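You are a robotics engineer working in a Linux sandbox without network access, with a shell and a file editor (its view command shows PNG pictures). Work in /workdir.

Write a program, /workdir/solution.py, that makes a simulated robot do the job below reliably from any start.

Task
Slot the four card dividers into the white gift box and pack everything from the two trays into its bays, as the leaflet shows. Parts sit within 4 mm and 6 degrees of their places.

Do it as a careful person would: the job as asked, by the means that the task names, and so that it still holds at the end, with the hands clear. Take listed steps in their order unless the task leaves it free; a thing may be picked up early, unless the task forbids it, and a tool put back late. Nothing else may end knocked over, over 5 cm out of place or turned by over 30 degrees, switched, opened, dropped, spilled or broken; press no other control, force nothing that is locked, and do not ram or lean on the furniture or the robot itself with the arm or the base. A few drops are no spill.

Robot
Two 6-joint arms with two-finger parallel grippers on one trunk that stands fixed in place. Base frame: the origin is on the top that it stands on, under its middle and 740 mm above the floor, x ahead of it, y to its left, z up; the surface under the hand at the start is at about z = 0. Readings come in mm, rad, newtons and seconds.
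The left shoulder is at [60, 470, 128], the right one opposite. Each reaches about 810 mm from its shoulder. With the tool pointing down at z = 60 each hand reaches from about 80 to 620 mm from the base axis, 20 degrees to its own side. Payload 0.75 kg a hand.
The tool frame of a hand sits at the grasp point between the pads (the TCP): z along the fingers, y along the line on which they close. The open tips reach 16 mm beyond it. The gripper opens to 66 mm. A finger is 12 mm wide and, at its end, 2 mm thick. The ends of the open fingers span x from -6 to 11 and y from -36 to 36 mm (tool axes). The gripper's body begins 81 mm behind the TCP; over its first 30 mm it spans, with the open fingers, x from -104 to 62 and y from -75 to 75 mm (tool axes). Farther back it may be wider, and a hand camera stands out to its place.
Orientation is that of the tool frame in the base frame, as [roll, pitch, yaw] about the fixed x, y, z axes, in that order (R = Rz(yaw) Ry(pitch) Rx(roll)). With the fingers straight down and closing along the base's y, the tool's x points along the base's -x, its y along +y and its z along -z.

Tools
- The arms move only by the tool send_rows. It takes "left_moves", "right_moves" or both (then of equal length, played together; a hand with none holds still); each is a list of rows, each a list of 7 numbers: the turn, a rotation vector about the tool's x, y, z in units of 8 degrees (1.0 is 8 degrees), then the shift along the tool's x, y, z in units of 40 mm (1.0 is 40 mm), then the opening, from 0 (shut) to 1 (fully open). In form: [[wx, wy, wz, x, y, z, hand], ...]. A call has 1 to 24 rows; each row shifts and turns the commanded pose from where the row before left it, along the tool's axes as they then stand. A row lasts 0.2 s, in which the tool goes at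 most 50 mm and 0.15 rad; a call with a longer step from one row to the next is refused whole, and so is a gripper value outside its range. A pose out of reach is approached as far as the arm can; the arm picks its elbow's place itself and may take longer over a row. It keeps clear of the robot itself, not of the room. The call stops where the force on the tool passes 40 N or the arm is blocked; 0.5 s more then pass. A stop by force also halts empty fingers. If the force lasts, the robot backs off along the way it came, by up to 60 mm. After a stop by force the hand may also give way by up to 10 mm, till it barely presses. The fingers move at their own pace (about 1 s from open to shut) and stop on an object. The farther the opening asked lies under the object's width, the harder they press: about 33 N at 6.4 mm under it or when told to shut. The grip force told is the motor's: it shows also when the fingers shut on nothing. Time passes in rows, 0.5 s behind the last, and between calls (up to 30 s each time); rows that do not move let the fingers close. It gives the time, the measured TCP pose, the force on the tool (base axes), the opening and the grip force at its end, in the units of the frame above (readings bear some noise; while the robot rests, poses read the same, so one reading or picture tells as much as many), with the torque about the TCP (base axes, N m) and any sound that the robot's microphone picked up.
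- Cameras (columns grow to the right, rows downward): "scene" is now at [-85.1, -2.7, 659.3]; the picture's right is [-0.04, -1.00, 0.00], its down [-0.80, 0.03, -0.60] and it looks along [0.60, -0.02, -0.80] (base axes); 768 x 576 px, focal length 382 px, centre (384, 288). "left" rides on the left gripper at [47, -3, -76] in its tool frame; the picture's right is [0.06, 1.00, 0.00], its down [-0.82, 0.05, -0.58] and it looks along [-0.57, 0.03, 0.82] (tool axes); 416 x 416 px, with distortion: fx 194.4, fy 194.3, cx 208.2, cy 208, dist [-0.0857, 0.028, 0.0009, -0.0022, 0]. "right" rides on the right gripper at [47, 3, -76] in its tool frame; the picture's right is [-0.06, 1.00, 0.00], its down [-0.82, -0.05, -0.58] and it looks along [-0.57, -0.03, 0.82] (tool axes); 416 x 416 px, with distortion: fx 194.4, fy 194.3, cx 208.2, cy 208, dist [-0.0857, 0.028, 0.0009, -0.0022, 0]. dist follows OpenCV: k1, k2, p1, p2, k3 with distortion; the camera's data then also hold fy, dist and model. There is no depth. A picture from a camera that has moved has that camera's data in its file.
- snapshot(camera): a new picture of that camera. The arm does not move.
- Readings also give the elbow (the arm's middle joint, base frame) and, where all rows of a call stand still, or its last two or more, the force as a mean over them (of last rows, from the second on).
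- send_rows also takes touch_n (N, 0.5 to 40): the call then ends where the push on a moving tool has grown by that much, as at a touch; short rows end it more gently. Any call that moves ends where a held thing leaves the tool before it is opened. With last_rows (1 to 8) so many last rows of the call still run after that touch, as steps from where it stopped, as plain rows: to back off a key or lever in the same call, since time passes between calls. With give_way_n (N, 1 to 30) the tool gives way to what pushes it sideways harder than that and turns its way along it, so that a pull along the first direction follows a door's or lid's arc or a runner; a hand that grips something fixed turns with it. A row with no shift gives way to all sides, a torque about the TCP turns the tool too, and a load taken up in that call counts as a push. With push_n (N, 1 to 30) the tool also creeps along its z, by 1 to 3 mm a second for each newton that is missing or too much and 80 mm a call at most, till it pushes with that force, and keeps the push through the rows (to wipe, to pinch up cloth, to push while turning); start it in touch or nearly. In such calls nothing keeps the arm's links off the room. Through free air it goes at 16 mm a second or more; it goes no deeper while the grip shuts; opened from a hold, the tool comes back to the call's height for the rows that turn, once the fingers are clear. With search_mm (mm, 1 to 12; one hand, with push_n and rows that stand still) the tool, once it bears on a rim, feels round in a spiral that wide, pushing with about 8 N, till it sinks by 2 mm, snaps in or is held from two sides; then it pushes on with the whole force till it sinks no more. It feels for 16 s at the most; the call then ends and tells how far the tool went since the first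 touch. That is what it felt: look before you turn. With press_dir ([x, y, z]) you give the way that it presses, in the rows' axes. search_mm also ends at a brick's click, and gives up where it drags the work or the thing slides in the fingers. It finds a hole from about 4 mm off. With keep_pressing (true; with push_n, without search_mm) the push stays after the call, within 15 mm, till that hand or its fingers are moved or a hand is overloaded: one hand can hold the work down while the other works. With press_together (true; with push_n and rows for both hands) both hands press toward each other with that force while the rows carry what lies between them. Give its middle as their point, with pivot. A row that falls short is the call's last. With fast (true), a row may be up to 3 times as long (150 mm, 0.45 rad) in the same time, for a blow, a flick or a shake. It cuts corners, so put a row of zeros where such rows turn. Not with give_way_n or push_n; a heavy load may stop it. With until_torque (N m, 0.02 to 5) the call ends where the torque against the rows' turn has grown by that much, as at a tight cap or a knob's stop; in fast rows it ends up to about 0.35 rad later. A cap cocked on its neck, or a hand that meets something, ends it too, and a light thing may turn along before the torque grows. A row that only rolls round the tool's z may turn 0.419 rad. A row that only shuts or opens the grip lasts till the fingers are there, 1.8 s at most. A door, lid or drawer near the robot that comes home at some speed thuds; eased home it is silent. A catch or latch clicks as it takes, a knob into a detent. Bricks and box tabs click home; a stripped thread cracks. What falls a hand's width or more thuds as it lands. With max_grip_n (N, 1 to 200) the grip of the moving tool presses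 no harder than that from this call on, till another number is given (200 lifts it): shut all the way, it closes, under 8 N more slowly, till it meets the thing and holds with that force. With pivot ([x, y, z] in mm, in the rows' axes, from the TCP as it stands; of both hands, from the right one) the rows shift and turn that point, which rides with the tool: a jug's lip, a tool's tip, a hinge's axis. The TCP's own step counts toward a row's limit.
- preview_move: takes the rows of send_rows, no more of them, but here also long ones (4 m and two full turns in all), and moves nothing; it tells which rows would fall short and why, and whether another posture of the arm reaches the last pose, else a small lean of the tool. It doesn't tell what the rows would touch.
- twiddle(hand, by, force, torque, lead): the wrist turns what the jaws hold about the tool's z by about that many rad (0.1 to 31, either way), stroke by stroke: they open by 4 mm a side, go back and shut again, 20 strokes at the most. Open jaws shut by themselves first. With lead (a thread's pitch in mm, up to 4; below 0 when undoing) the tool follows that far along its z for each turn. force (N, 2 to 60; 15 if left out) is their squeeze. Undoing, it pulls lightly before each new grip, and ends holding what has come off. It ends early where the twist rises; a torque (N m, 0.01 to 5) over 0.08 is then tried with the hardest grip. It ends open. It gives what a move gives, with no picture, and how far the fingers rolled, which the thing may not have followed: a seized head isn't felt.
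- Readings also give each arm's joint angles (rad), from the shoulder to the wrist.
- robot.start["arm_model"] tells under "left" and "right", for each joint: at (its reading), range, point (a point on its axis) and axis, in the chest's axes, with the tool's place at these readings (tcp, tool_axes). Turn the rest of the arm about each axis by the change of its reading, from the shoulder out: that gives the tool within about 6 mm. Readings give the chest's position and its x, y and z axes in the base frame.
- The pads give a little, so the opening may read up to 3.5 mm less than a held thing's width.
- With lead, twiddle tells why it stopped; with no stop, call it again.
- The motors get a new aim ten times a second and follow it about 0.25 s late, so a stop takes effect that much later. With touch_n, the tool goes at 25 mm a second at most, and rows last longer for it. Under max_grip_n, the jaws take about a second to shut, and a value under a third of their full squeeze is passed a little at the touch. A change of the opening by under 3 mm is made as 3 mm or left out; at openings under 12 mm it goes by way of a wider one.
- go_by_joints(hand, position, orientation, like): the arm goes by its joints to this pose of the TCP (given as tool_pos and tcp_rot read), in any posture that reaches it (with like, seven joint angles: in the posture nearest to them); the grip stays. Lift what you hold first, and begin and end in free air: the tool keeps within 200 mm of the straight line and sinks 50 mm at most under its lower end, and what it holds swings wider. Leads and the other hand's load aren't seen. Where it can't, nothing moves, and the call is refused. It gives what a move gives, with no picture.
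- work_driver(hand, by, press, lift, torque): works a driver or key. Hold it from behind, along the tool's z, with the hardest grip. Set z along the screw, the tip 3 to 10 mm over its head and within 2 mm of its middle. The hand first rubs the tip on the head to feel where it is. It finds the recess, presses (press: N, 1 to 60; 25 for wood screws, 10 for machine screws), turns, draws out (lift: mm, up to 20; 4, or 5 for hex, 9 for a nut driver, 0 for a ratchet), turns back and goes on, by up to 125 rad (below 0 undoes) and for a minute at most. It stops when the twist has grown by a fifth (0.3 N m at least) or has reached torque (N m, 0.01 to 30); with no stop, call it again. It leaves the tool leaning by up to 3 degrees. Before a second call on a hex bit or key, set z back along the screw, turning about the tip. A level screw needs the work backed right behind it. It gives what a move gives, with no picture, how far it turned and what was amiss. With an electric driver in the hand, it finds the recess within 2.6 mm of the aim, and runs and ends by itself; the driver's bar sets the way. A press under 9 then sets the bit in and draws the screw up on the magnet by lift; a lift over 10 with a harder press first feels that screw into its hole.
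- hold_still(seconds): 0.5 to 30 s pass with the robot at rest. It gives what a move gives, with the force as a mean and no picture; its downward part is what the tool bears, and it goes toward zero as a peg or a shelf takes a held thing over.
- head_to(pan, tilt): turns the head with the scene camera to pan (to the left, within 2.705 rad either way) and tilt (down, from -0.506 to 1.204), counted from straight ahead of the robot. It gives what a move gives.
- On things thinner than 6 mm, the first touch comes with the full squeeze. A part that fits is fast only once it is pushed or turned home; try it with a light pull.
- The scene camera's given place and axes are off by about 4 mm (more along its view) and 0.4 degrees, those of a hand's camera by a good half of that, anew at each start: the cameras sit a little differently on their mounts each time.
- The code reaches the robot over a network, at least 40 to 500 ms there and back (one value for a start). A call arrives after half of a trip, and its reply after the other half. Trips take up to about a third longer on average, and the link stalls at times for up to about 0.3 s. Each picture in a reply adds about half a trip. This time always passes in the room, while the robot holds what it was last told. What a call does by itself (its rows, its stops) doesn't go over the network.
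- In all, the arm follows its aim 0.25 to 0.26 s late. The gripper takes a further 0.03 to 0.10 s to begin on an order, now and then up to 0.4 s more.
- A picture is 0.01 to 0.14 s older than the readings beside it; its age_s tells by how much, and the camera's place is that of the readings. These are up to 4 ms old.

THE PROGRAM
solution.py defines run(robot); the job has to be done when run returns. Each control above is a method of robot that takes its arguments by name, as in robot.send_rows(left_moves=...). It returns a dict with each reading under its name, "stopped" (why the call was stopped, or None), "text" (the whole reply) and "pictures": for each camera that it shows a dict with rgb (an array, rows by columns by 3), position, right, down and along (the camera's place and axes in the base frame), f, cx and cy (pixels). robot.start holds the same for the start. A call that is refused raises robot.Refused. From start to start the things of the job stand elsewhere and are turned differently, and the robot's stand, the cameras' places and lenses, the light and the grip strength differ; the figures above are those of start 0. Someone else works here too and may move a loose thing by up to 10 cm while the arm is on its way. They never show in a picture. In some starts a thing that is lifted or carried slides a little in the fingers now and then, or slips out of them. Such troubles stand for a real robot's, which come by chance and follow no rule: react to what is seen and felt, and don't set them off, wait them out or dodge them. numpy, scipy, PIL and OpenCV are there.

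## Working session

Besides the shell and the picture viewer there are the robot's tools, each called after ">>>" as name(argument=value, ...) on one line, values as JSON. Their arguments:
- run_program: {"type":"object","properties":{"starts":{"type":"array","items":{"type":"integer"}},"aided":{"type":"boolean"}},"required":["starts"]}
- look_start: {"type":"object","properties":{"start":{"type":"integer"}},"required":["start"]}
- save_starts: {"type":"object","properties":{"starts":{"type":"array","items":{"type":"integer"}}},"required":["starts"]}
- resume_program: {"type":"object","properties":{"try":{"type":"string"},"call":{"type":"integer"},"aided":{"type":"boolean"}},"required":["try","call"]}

Start 0 reads:
t: 0.0
left_tool_pos: [319.9, 154.3, 221.8]
left_tcp_rot: [3.133, -0.007, 3.142]
left_wrist_force: [-0.3, 0.2, -0.8]
left_moment: [0.04, 0.05, 0.02]
left_gripper_width: 66.0
left_gripper_force: 0.1
left_joint angles: [0.883, 0.176, 0.0, 1.367, 0.0, 1.611, 0.881]
left_elbow: [131.1, 384.0, 413.0]
right_tool_pos: [328.3, -131.4, 221.5]
right_tcp_rot: [-3.135, -0.011, -3.14]
right_wrist_force: [0.9, 0.9, -0.7]
right_moment: [-0.05, 0.05, -0.01]
right_gripper_width: 66.0
right_gripper_force: 0.1
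right_joint angles: [0.899, 0.262, 0.0, 1.246, 0.003, 1.646, 0.895]
right_elbow: [144.1, -364.0, 402.2]
chest position: [0.0, -0.0, 128.1]
chest axes: [[1.0, -0.0002, 0.0], [0.0002, 1.0, 0.0], [0.0, 0.0, 1.0]]
head pan, tilt: [-0.037, 0.923]
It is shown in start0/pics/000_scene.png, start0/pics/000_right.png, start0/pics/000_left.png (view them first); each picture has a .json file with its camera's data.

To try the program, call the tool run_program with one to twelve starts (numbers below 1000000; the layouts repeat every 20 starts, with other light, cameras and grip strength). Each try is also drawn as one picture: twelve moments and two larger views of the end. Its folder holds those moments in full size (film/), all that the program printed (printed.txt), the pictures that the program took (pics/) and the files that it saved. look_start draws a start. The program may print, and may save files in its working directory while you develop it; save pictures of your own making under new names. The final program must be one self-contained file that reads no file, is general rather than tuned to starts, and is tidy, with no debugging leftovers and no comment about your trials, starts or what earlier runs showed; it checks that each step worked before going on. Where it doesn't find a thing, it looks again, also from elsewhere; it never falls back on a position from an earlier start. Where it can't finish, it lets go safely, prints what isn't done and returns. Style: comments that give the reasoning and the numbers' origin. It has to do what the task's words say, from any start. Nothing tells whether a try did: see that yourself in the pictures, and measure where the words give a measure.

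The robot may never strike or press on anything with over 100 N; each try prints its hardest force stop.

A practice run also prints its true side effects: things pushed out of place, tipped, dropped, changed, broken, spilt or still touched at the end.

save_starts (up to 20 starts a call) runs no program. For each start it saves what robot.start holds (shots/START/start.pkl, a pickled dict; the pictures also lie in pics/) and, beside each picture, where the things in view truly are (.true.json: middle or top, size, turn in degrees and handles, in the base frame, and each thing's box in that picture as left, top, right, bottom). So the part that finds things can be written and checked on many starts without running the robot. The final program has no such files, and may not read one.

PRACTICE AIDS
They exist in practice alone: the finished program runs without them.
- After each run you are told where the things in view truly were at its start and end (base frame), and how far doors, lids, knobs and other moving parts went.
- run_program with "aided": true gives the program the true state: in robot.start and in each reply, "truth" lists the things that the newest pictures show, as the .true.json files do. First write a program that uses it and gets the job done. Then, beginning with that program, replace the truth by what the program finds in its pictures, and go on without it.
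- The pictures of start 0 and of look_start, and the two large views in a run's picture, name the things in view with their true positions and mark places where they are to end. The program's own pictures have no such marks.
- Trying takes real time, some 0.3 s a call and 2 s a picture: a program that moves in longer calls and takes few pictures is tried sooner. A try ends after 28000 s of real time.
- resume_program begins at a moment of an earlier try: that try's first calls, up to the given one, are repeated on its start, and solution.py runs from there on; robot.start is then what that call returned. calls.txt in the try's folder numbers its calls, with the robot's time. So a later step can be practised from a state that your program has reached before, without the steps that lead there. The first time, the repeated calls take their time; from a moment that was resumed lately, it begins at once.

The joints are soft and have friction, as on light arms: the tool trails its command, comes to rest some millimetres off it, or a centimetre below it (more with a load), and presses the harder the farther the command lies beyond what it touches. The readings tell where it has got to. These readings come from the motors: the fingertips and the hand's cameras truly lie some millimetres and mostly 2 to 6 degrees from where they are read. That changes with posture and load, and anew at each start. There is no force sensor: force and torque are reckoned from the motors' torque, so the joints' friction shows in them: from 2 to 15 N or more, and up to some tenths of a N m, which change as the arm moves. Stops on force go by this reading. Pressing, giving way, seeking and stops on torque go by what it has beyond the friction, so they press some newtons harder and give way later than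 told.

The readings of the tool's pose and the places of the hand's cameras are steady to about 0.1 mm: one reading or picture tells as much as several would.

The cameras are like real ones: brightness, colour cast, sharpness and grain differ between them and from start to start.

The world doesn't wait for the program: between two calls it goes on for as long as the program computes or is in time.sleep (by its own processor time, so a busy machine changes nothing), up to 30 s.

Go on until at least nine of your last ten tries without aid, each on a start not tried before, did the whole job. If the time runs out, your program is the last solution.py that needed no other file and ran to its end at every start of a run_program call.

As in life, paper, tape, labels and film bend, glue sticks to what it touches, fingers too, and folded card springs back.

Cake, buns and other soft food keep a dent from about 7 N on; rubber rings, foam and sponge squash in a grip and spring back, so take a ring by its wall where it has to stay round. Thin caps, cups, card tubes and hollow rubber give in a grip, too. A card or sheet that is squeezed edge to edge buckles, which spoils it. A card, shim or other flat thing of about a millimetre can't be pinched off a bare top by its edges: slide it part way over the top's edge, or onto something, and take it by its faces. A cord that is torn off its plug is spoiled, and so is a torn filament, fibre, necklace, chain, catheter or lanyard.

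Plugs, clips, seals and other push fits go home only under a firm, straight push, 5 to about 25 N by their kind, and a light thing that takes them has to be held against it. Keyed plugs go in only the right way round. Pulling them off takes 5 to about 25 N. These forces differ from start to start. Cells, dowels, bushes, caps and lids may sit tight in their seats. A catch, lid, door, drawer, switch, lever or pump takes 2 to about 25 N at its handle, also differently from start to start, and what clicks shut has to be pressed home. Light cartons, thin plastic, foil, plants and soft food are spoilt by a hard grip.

```bash
cd /workdir; ls -laR . | head -50; for f in start0/pics/*.json; do echo $f; cat $f; echo; done; nproc; free -g; python3 -c "import cv2, scipy, numpy; print(cv2.__version__, scipy.__version__, numpy.__version__)"
```

```text
.:
total 16
drwxr-xr-x  4 agent agent 4096 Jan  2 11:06 .
drwxr-xr-x 22 root  root  4096 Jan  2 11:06 ..
drwxr-xr-x  2 agent agent 4096 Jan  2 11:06 pics
drwxr-xr-x  3 agent agent 4096 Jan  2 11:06 start0

./pics:
total 8
drwxr-xr-x 2 agent agent 4096 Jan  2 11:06 .
drwxr-xr-x 4 agent agent 4096 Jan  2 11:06 ..

./start0:
total 12
drwxr-xr-x 3 agent agent 4096 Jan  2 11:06 .
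drwxr-xr-x 4 agent agent 4096 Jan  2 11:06 ..
drwxr-xr-x 2 agent agent 4096 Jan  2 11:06 pics

./start0/pics:
total 1160
drwxr-xr-x 2 agent agent   4096 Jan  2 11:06 .
drwxr-xr-x 3 agent agent   4096 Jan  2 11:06 ..
-rw-r--r-- 1 agent agent    273 Jan  1  1970 000_left.json
-rw-r--r-- 1 agent agent 228498 Jan  1  1970 000_left.png
-rw-r--r-- 1 agent agent    273 Jan  1  1970 000_right.json
-rw-r--r-- 1 agent agent 271042 Jan  1  1970 000_right.png
-rw-r--r-- 1 agent agent    194 Jan  1  1970 000_scene.json
-rw-r--r-- 1 agent agent 662021 Jan  1  1970 000_scene.png
start0/pics/000_left.json
{"position": [271.8, 149.1, 297.9], "right": [-0.0615, 0.9981, 0.0103], "down": [0.8197, 0.0447, 0.5711], "along": [0.5695, 0.0436, -0.8208], "f": 194.4, "cx": 208.2, "cy": 208.0, "fy": 194.3, "dist": [-0.0857, 0.028, 0.0009, -0.0022, 0], "model": "radial", "age_s": 0.026}
start0/pics/000_right.json
{"position": [282.1, -127.8, 297.4], "right": [0.056, 0.9984, -0.0067], "down": [0.8219, -0.0422, 0.568], "along": [0.5668, -0.0373, -0.823], "f": 194.4, "cx": 208.2, "cy": 208.0, "fy": 194.3, "dist": [-0.0857, 0.028, 0.0009, -0.0022, 0], "model": "radial", "age_s": 0.036}
start0/pics/000_scene.json
{"position": [-85.1, -2.7, 659.3], "right": [-0.0368, -0.9993, 0.0], "down": [-0.7974, 0.0294, -0.6027], "along": [0.6023, -0.0222, -0.798], "f": 382.0, "cx": 384.0, "cy": 288.0, "age_s": 0.026}
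2
               total        used        free      shared  buff/cache   available
Mem:               3           0           3           0           0           3
Swap:              0           0           0
4.12.0 1.16.1 2.3.5
```

View /workdir/start0/pics/000_scene.png

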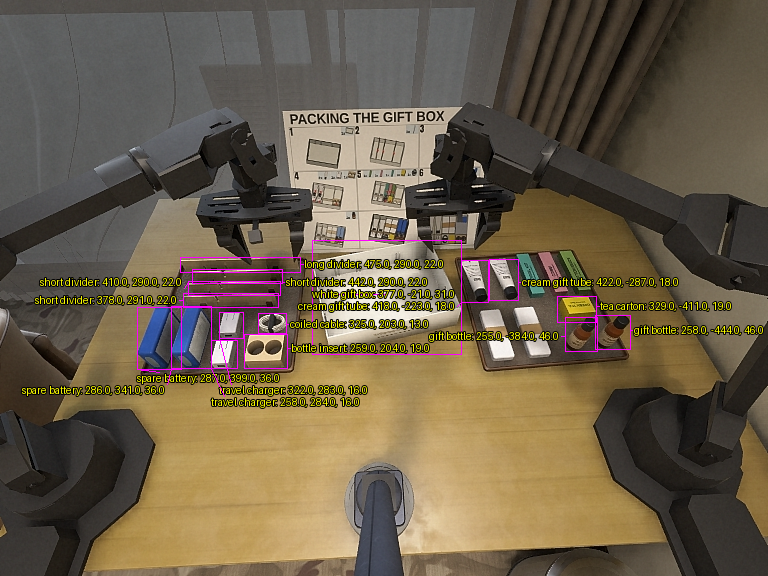

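View /workdir/start0/pics/000_left.png

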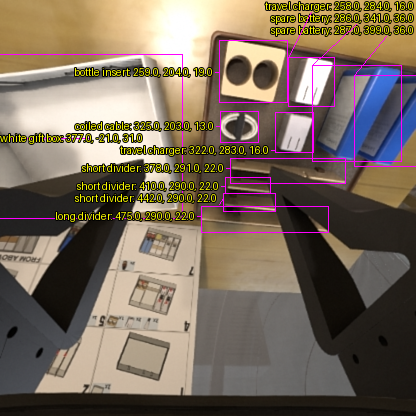

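View /workdir/start0/pics/000_right.png

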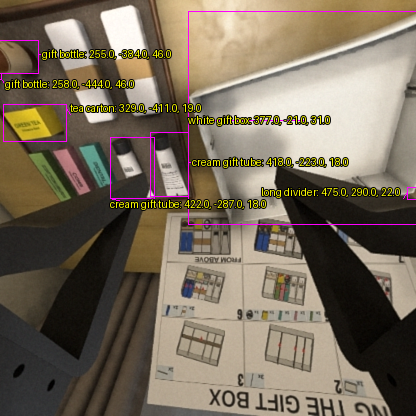

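>>> save_starts(starts=[0,1,2,3,4,5,6,7,8,9,10,11,12,13,14,15,16,17,18,19])

```text
shots/0: start.pkl, pics/000_scene.true.json, pics/000_right.true.json, pics/000_left.true.json
shots/1: start.pkl, pics/000_scene.true.json, pics/000_right.true.json, pics/000_left.true.json
shots/2: start.pkl, pics/000_scene.true.json, pics/000_right.true.json, pics/000_left.true.json
shots/3: start.pkl, pics/000_scene.true.json, pics/000_right.true.json, pics/000_left.true.json
shots/4: start.pkl, pics/000_scene.true.json, pics/000_right.true.json, pics/000_left.true.json
shots/5: start.pkl, pics/000_scene.true.json, pics/000_right.true.json, pics/000_left.true.json
shots/6: start.pkl, pics/000_scene.true.json, pics/000_right.true.json, pics/000_left.true.json
shots/7: start.pkl, pics/000_scene.true.json, pics/000_right.true.json, pics/000_left.true.json
shots/8: start.pkl, pics/000_scene.true.json, pics/000_right.true.json, pics/000_left.true.json
shots/9: start.pkl, pics/000_scene.true.json, pics/000_right.true.json, pics/000_left.true.json
shots/10: start.pkl, pics/000_scene.true.json, pics/000_right.true.json, pics/000_left.true.json
shots/11: start.pkl, pics/000_scene.true.json, pics/000_right.true.json, pics/000_left.true.json
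shots/12: start.pkl, pics/000_scene.true.json, pics/000_right.true.json, pics/000_left.true.json
shots/13: start.pkl, pics/000_scene.true.json, pics/000_right.true.json, pics/000_left.true.json
shots/14: start.pkl, pics/000_scene.true.json, pics/000_right.true.json, pics/000_left.true.json
shots/15: start.pkl, pics/000_scene.true.json, pics/000_right.true.json, pics/000_left.true.json
shots/16: start.pkl, pics/000_scene.true.json, pics/000_right.true.json, pics/000_left.true.json
shots/17: start.pkl, pics/000_scene.true.json, pics/000_right.true.json, pics/000_left.true.json
shots/18: start.pkl, pics/000_scene.true.json, pics/000_right.true.json, pics/000_left.true.json
shots/19: start.pkl, pics/000_scene.true.json, pics/000_right.true.json, pics/000_left.true.json
```

```bash
cd /workdir; ls -R shots | head -40; ls pics | head
```

```text
shots:
0
1
10
11
12
13
14
15
16
17
18
19
2
3
4
5
6
7
8
9

shots/0:
pics
start.pkl

shots/0/pics:
000_left.json
000_left.png
000_left.true.json
000_right.json
000_right.png
000_right.true.json
000_scene.json
000_scene.png
000_scene.true.json

shots/1:
pics
start.pkl
```

```bash
cd /workdir; cat shots/0/pics/000_scene.true.json; echo; python3 -c "
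import pickle
d=pickle.load(open('shots/0/start.pkl','rb'))
for k,v in d.items():
    if k=='pictures':
        for c,p in v.items(): print(c,{a:(b.shape if a=='rgb' else b) for a,b in p.items()})
    else: print(k,v)
"
```

```text
{"time_s": 0.0, "things": [{"name": "white gift box", "centre": [377.0, -21.0, 31.0], "size": [259.0, 190.0, 62.0], "yaw": -78.0, "tilt": 0, "foot_top_z": [0.0, 62.0], "box": [312, 240, 461, 354]}, {"name": "short divider", "centre": [442.0, 290.0, 22.0], "size": [183.0, 3.0, 36.0], "yaw": -90.0, "tilt": 0, "foot_top_z": [4.0, 40.0], "box": [192, 269, 282, 283]}, {"name": "short divider", "centre": [410.0, 290.0, 22.0], "size": [183.0, 3.0, 36.0], "yaw": -90.0, "tilt": 0, "foot_top_z": [4.0, 40.0], "box": [188, 281, 280, 295]}, {"name": "short divider", "centre": [378.0, 291.0, 22.0], "size": [183.0, 3.0, 36.0], "yaw": -90.0, "tilt": 0, "foot_top_z": [4.0, 40.0], "box": [183, 293, 278, 307]}, {"name": "long divider", "centre": [475.0, 290.0, 22.0], "size": [252.0, 3.0, 36.0], "yaw": -90.0, "tilt": 2, "foot_top_z": [4.0, 40.0], "box": [180, 257, 300, 272]}, {"name": "bottle insert", "centre": [259.0, 204.0, 19.0], "size": [66.0, 54.0, 30.0], "yaw": -90.0, "tilt": 0, "foot_top_z": [4.0, 34.0], "box": [244, 334, 287, 368]}, {"name": "gift bottle", "centre": [255.0, -384.0, 46.0], "size": [29.0, 29.0, 84.0], "yaw": -87.0, "tilt": 0, "foot_top_z": [4.0, 88.0], "box": [565, 317, 597, 351]}, {"name": "gift bottle", "centre": [258.0, -444.0, 46.0], "size": [29.0, 29.0, 84.0], "yaw": -87.0, "tilt": 0, "foot_top_z": [4.0, 88.0], "box": [595, 315, 630, 349]}, {"name": "spare battery", "centre": [287.0, 399.0, 36.0], "size": [28.0, 100.0, 64.0], "yaw": -90.0, "tilt": 0, "foot_top_z": [4.0, 68.0], "box": [137, 307, 181, 369]}, {"name": "travel charger", "centre":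 [322.0, 283.0, 16.0], "size": [33.0, 48.0, 24.0], "yaw": -90.0, "tilt": 0, "foot_top_z": [4.0, 28.0], "box": [219, 312, 243, 338]}, {"name": "cream gift tube", "centre": [418.0, -223.0, 18.0], "size": [39.0, 112.0, 28.0], "yaw": -87.0, "tilt": 2, "foot_top_z": [2.0, 34.0], "box": [461, 260, 488, 302]}, {"name": "spare battery", "centre": [286.0, 341.0, 36.0], "size": [28.0, 100.0, 64.0], "yaw": -90.0, "tilt": 0, "foot_top_z": [4.0, 68.0], "box": [171, 306, 211, 368]}, {"name": "travel charger", "centre": [258.0, 284.0, 16.0], "size": [33.0, 48.0, 24.0], "yaw": -90.0, "tilt": 0, "foot_top_z": [4.0, 28.0], "box": [211, 340, 237, 368]}, {"name": "cream gift tube", "centre": [422.0, -287.0, 18.0], "size": [39.0, 112.0, 28.0], "yaw": -87.0, "tilt": 2, "foot_top_z": [2.0, 34.0], "box": [489, 259, 518, 300]}, {"name": "coiled cable", "centre": [325.0, 203.0, 13.0], "size": [38.0, 54.0, 18.0], "yaw": 0.0, "tilt": 0, "foot_top_z": [4.0, 22.0], "box": [258, 313, 286, 333]}, {"name": "tea carton", "centre": [329.0, -411.0, 19.0], "size": [38.0, 54.0, 30.0], "yaw": 3.0, "tilt": 0, "foot_top_z": [4.0, 34.0], "box": [557, 296, 596, 322]}]}
stopped None
text t: 0.0
left_tool_pos: [319.9, 154.3, 221.8]
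left_tcp_rot: [3.133, -0.007, 3.142]
left_wrist_force: [-0.3, 0.2, -0.8]
left_moment: [0.04, 0.05, 0.02]
left_gripper_width: 66.0
left_gripper_force: 0.1
left_joint angles: [0.883, 0.176, 0.0, 1.367, 0.0, 1.611, 0.881]
left_elbow: [131.1, 384.0, 413.0]
right_tool_pos: [328.3, -131.4, 221.5]
right_tcp_rot: [-3.135, -0.011, -3.14]
right_wrist_force: [0.9, 0.9, -0.7]
right_moment: [-0.05, 0.05, -0.01]
right_gripper_width: 66.0
right_gripper_force: 0.1
right_joint angles: [0.899, 0.262, 0.0, 1.246, 0.003, 1.646, 0.895]
right_elbow: [144.1, -364.0, 402.2]
chest position: [0.0, -0.0, 128.1]
chest axes: [[1.0, -0.0002, 0.0], [0.0002, 1.0, 0.0], [0.0, 0.0, 1.0]]
head pan, tilt: [-0.037, 0.923]
t 0.0
left_tool_pos [319.9, 154.3, 221.8]
left_tcp_rot [3.133, -0.007, 3.142]
left_wrist_force [-0.3, 0.2, -0.8]
left_moment [0.04, 0.05, 0.02]
left_gripper_width 66.0
left_gripper_force 0.1
left_joint angles [0.883, 0.176, 0.0, 1.367, 0.0, 1.611, 0.881]
left_elbow [131.1, 384.0, 413.0]
right_tool_pos [328.3, -131.4, 221.5]
right_tcp_rot [-3.135, -0.011, -3.14]
right_wrist_force [0.9, 0.9, -0.7]
right_moment [-0.05, 0.05, -0.01]
right_gripper_width 66.0
right_gripper_force 0.1
right_joint angles [0.899, 0.262, 0.0, 1.246, 0.003, 1.646, 0.895]
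right_elbow [144.1, -364.0, 402.2]
chest position [0.0, -0.0, 128.1]
chest axes [[1.0, -0.0002, 0.0], [0.0002, 1.0, 0.0], [0.0, 0.0, 1.0]]
head pan, tilt [-0.037, 0.923]
scene {'position': array([-85.1,  -2.7, 659.3]), 'right': array([-0.0368, -0.9993,  0.    ]), 'down': array([-0.7974,  0.0294, -0.6027]), 'along': array([ 0.6023, -0.0222, -0.798 ]), 'f': 382.0, 'cx': 384.0, 'cy': 288.0, 'age_s': 0.026, 'rgb': (576, 768, 3)}
right {'position': array([ 282.1, -127.8,  297.4]), 'right': array([ 0.056 ,  0.9984, -0.0067]), 'down': array([ 0.8219, -0.0422,  0.568 ]), 'along': array([ 0.5668, -0.0373, -0.823 ]), 'f': 194.4, 'cx': 208.2, 'cy': 208.0, 'fy': 194.3, 'dist': array([-0.0857,  0.028 ,  0.0009, -0.0022,  0.    ]), 'model': 'radial', 'age_s': 0.036, 'rgb': (416, 416, 3)}
left {'position': array([271.8, 149.1, 297.9]), 'right': array([-0.0615,  0.9981,  0.0103]), 'down': array([0.8197, 0.0447, 0.5711]), 'along': array([ 0.5695,  0.0436, -0.8208]), 'f': 194.4, 'cx': 208.2, 'cy': 208.0, 'fy': 194.3, 'dist': array([-0.0857,  0.028 ,  0.0009, -0.0022,  0.    ]), 'model': 'radial', 'age_s': 0.026, 'rgb': (416, 416, 3)}
arm_model {'left': {'at': [0.88244, 0.17558, 0.0, 1.36712, 0.00052, 1.61059, 0.88209], 'range': [[-3.05433, 3.05433], [-1.81514, 1.22173], [0.0, 0.0], [0.03491, 3.10669], [-3.05433, 3.05433], [-1.8326, 2.19911], [-3.05433, 3.05433]], 'point': [[60.0, 470.0, -48.0], [60.0, 470.0, 0.0], [60.0, 470.0, 0.0], [130.5, 384.2, 285.0], [257.5, 229.8, 290.6], [321.0, 152.6, 293.5], [320.2, 153.6, 188.7]], 'axis': [[0.0, 0.0, -1.0], [0.7723, 0.6353, 0.0], [0.0, 0.0, 0.0], [0.7723, 0.6353, 0.0], [-0.635, 0.772, -0.0281], [0.7723, 0.6352, -0.0005], [0.0078, -0.0087, 0.9999]], 'slides': [False, False, False, False, False, False, False], 'tcp': [319.6, 154.4, 93.7], 'tool_axes':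 [[-1.0, -0.0004, 0.007], [-0.0003, 1.0, 0.0087], [-0.007, 0.0087, -0.9999]]}, 'right': {'at': [0.89902, 0.2618, 0.0, 1.24651, 0.00401, 1.64619, 0.89605], 'range': [[-3.05433, 3.05433], [-1.81514, 1.22173], [0.0, 0.0], [0.03491, 3.10669], [-3.05433, 3.05433], [-1.8326, 2.19911], [-3.05433, 3.05433]], 'point': [[60.0, -470.0, -48.0], [60.0, -470.0, 0.0], [60.0, -470.0, 0.0], [144.1, -364.2, 274.4], [268.4, -208.0, 286.9], [330.5, -129.9, 293.1], [329.3, -130.6, 188.4]], 'axis': [[0.0, 0.0, 1.0], [-0.7827, 0.6224, 0.0], [0.0, 0.0, 0.0], [-0.7827, 0.6224, 0.0], [0.6212, 0.7812, 0.0624], [-0.7828, 0.6222, 0.004], [-0.0112, -0.0076, -0.9999]], 'slides': [False, False, False, False, False, False, False], 'tcp': [328.3, -131.4, 93.4], 'tool_axes': [[-0.9999, -0.0024, 0.0104], [-0.0025, 1.0, -0.0076], [-0.0104, -0.0076, -0.9999]]}}
```

View /workdir/shots/0/pics/000_scene.png

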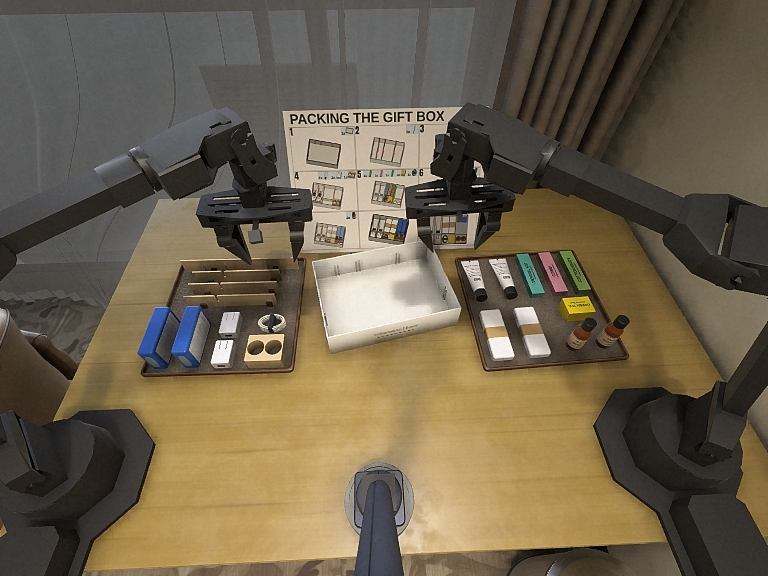

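```bash
cd /workdir; mkdir -p v; python3 -c "
from PIL import Image
for k in range(0,20,6):
    W=Image.new('RGB',(1800,1500))
    for i in range(k,min(20,k+6)):
        im=Image.open(f'shots/{i}/pics/000_scene.png').crop((84,70,684,403)).resize((900,500),Image.LANCZOS)
        W.paste(im,(((i-k)%2)*900,((i-k)//2)*500))
    W.save(f'v/m{k}.png')
"
python3 -c "
import json
for i in range(20):
    print('START',i)
    seen={}
    for c in ('scene','left','right'):
        for t in json.load(open(f'shots/{i}/pics/000_{c}.true.json'))['things']:
            seen[(t['name'],tuple(t['centre']))]=t
    if i<4:
      for k,t in sorted(seen.items()): print('  ',t['name'],t['centre'],t['size'],t['yaw'],t['tilt'],t['foot_top_z'],{a:b for a,b in t.items() if a not in ('name','centre','size','yaw','tilt','foot_top_z','box')})
    else:
      print([ (t['centre'],t['yaw'],t['size']) for k,t in seen.items() if 'gift box' in k[0]], len(seen))
"
```

```text
START 0
   bottle insert [259.0, 204.0, 19.0] [66.0, 54.0, 30.0] -90.0 0 [4.0, 34.0] {}
   coiled cable [325.0, 203.0, 13.0] [38.0, 54.0, 18.0] 0.0 0 [4.0, 22.0] {}
   cream gift tube [418.0, -223.0, 18.0] [39.0, 112.0, 28.0] -87.0 2 [2.0, 34.0] {}
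   cream gift tube [422.0, -287.0, 18.0] [39.0, 112.0, 28.0] -87.0 2 [2.0, 34.0] {}
   gift bottle [255.0, -384.0, 46.0] [29.0, 29.0, 84.0] -87.0 0 [4.0, 88.0] {}
   gift bottle [258.0, -444.0, 46.0] [29.0, 29.0, 84.0] -87.0 0 [4.0, 88.0] {}
   long divider [475.0, 290.0, 22.0] [252.0, 3.0, 36.0] -90.0 2 [4.0, 40.0] {}
   short divider [378.0, 291.0, 22.0] [183.0, 3.0, 36.0] -90.0 0 [4.0, 40.0] {}
   short divider [410.0, 290.0, 22.0] [183.0, 3.0, 36.0] -90.0 0 [4.0, 40.0] {}
   short divider [442.0, 290.0, 22.0] [183.0, 3.0, 36.0] -90.0 0 [4.0, 40.0] {}
   spare battery [286.0, 341.0, 36.0] [28.0, 100.0, 64.0] -90.0 0 [4.0, 68.0] {}
   spare battery [287.0, 399.0, 36.0] [28.0, 100.0, 64.0] -90.0 0 [4.0, 68.0] {}
   tea carton [329.0, -411.0, 19.0] [38.0, 54.0, 30.0] 3.0 0 [4.0, 34.0] {}
   travel charger [258.0, 284.0, 16.0] [33.0, 48.0, 24.0] -90.0 0 [4.0, 28.0] {}
   travel charger [322.0, 283.0, 16.0] [33.0, 48.0, 24.0] -90.0 0 [4.0, 28.0] {}
   white gift box [377.0, -21.0, 31.0] [259.0, 190.0, 62.0] -78.0 0 [0.0, 62.0] {}
START 1
   bottle insert [255.0, 164.0, 19.0] [66.0, 54.0, 30.0] -91.0 0 [4.0, 34.0] {}
   coiled cable [321.0, 162.0, 13.0] [38.0, 54.0, 18.0] -1.0 0 [4.0, 22.0] {}
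   cream gift tube [425.0, -299.0, 18.0] [39.0, 112.0, 28.0] -92.0 2 [2.0, 34.0] {}
   cream gift tube [426.0, -235.0, 18.0] [39.0, 112.0, 28.0] -92.0 2 [2.0, 34.0] {}
   gift bottle [250.0, -443.0, 46.0] [29.0, 29.0, 84.0] -92.0 0 [4.0, 88.0] {}
   gift bottle [251.0, -383.0, 46.0] [29.0, 29.0, 84.0] -92.0 0 [4.0, 88.0] {}
   long divider [471.0, 247.0, 22.0] [252.0, 3.0, 36.0] -91.0 2 [4.0, 40.0] {}
   short divider [375.0, 249.0, 22.0] [183.0, 3.0, 36.0] -91.0 0 [4.0, 40.0] {}
   short divider [407.0, 248.0, 22.0] [183.0, 3.0, 36.0] -91.0 0 [4.0, 40.0] {}
   short divider [439.0, 248.0, 22.0] [183.0, 3.0, 36.0] -91.0 0 [4.0, 40.0] {}
   spare battery [284.0, 301.0, 36.0] [28.0, 100.0, 64.0] -91.0 0 [4.0, 68.0] {}
   spare battery [285.0, 359.0, 36.0] [28.0, 100.0, 64.0] -91.0 0 [4.0, 68.0] {}
   tea carton [323.0, -415.0, 19.0] [38.0, 54.0, 30.0] -2.0 0 [4.0, 34.0] {}
   travel charger [254.0, 244.0, 16.0] [33.0, 48.0, 24.0] -91.0 0 [4.0, 28.0] {}
   travel charger [318.0, 242.0, 16.0] [33.0, 48.0, 24.0] -91.0 0 [4.0, 28.0] {}
   white gift box [342.0, -49.0, 31.0] [259.0, 190.0, 62.0] -92.0 0 [0.0, 62.0] {}
START 2
   bottle insert [255.0, 168.0, 19.0] [66.0, 54.0, 30.0] -87.0 0 [4.0, 34.0] {}
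   coiled cable [321.0, 171.0, 13.0] [38.0, 54.0, 18.0] 3.0 0 [4.0, 22.0] {}
   cream gift tube [424.0, -336.0, 18.0] [39.0, 112.0, 28.0] -91.0 2 [2.0, 34.0] {}
   cream gift tube [425.0, -272.0, 18.0] [39.0, 112.0, 28.0] -91.0 2 [2.0, 34.0] {}
   gift bottle [251.0, -482.0, 46.0] [29.0, 29.0, 84.0] -91.0 0 [4.0, 88.0] {}
   gift bottle [252.0, -422.0, 46.0] [29.0, 29.0, 84.0] -91.0 0 [4.0, 88.0] {}
   long divider [465.0, 266.0, 22.0] [252.0, 3.0, 36.0] -87.0 2 [4.0, 40.0] {}
   short divider [369.0, 261.0, 22.0] [183.0, 3.0, 36.0] -87.0 0 [4.0, 40.0] {}
   short divider [401.0, 263.0, 22.0] [183.0, 3.0, 36.0] -87.0 0 [4.0, 40.0] {}
   short divider [433.0, 265.0, 22.0] [183.0, 3.0, 36.0] -87.0 0 [4.0, 40.0] {}
   spare battery [272.0, 365.0, 36.0] [28.0, 100.0, 64.0] -87.0 0 [4.0, 68.0] {}
   spare battery [275.0, 307.0, 36.0] [28.0, 100.0, 64.0] -87.0 0 [4.0, 68.0] {}
   tea carton [323.0, -453.0, 19.0] [38.0, 54.0, 30.0] -1.0 0 [4.0, 34.0] {}
   travel charger [249.0, 248.0, 16.0] [33.0, 48.0, 24.0] -87.0 0 [4.0, 28.0] {}
   travel charger [313.0, 251.0, 16.0] [33.0, 48.0, 24.0] -87.0 0 [4.0, 28.0] {}
   white gift box [323.0, -42.0, 31.0] [259.0, 190.0, 62.0] -90.0 0 [0.0, 62.0] {}
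START 3
   bottle insert [252.0, 185.0, 19.0] [66.0, 54.0, 30.0] -92.0 0 [4.0, 34.0] {}
   coiled cable [318.0, 183.0, 13.0] [38.0, 54.0, 18.0] -2.0 0 [4.0, 22.0] {}
   cream gift tube [426.0, -338.0, 18.0] [39.0, 112.0, 28.0] -91.0 2 [2.0, 34.0] {}
   cream gift tube [427.0, -274.0, 18.0] [39.0, 112.0, 28.0] -91.0 2 [2.0, 34.0] {}
   gift bottle [254.0, -485.0, 46.0] [29.0, 29.0, 84.0] -91.0 0 [4.0, 88.0] {}
   gift bottle [254.0, -425.0, 46.0] [29.0, 29.0, 84.0] -91.0 0 [4.0, 88.0] {}
   long divider [470.0, 266.0, 22.0] [252.0, 3.0, 36.0] -92.0 2 [4.0, 40.0] {}
   short divider [373.0, 269.0, 22.0] [183.0, 3.0, 36.0] -92.0 0 [4.0, 40.0] {}
   short divider [405.0, 268.0, 22.0] [183.0, 3.0, 36.0] -92.0 0 [4.0, 40.0] {}
   short divider [437.0, 267.0, 22.0] [183.0, 3.0, 36.0] -92.0 0 [4.0, 40.0] {}
   spare battery [283.0, 322.0, 36.0] [28.0, 100.0, 64.0] -92.0 0 [4.0, 68.0] {}
   spare battery [284.0, 380.0, 36.0] [28.0, 100.0, 64.0] -92.0 0 [4.0, 68.0] {}
   tea carton [326.0, -455.0, 19.0] [38.0, 54.0, 30.0] -1.0 0 [4.0, 34.0] {}
   travel charger [253.0, 265.0, 16.0] [33.0, 48.0, 24.0] -92.0 0 [4.0, 28.0] {}
   travel charger [317.0, 263.0, 16.0] [33.0, 48.0, 24.0] -92.0 0 [4.0, 28.0] {}
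   white gift box [339.0, -73.0, 31.0] [259.0, 190.0, 62.0] -95.0 0 [0.0, 62.0] {}
START 4
[([364.0, -41.0, 31.0], -95.0, [259.0, 190.0, 62.0])] 16
START 5
[([335.0, -43.0, 31.0], -89.0, [259.0, 190.0, 62.0])] 16
START 6
[([326.0, -45.0, 31.0], -93.0, [259.0, 190.0, 62.0])] 16
START 7
[([340.0, -36.0, 31.0], -85.0, [259.0, 190.0, 62.0])] 16
START 8
[([321.0, -40.0, 31.0], -90.0, [259.0, 190.0, 62.0])] 16
START 9
[([335.0, -40.0, 31.0], -90.0, [259.0, 190.0, 62.0])] 16
START 10
[([323.0, -10.0, 31.0], -93.0, [259.0, 190.0, 62.0])] 16
START 11
[([318.0, -70.0, 31.0], -93.0, [259.0, 190.0, 62.0])] 16
START 12
[([316.0, -52.0, 31.0], -95.0, [259.0, 190.0, 62.0])] 16
START 13
[([337.0, -51.0, 31.0], -87.0, [259.0, 190.0, 62.0])] 16
START 14
[([325.0, -40.0, 31.0], -82.0, [259.0, 190.0, 62.0])] 16
START 15
[([314.0, -81.0, 31.0], -88.0, [259.0, 190.0, 62.0])] 16
START 16
[([313.0, -51.0, 31.0], -90.0, [259.0, 190.0, 62.0])] 16
START 17
[([289.0, -51.0, 31.0], -87.0, [259.0, 190.0, 62.0])] 16
START 18
[([329.0, -79.0, 31.0], -89.0, [259.0, 190.0, 62.0])] 16
START 19
[([378.0, -17.0, 31.0], -98.0, [259.0, 190.0, 62.0])] 16
```

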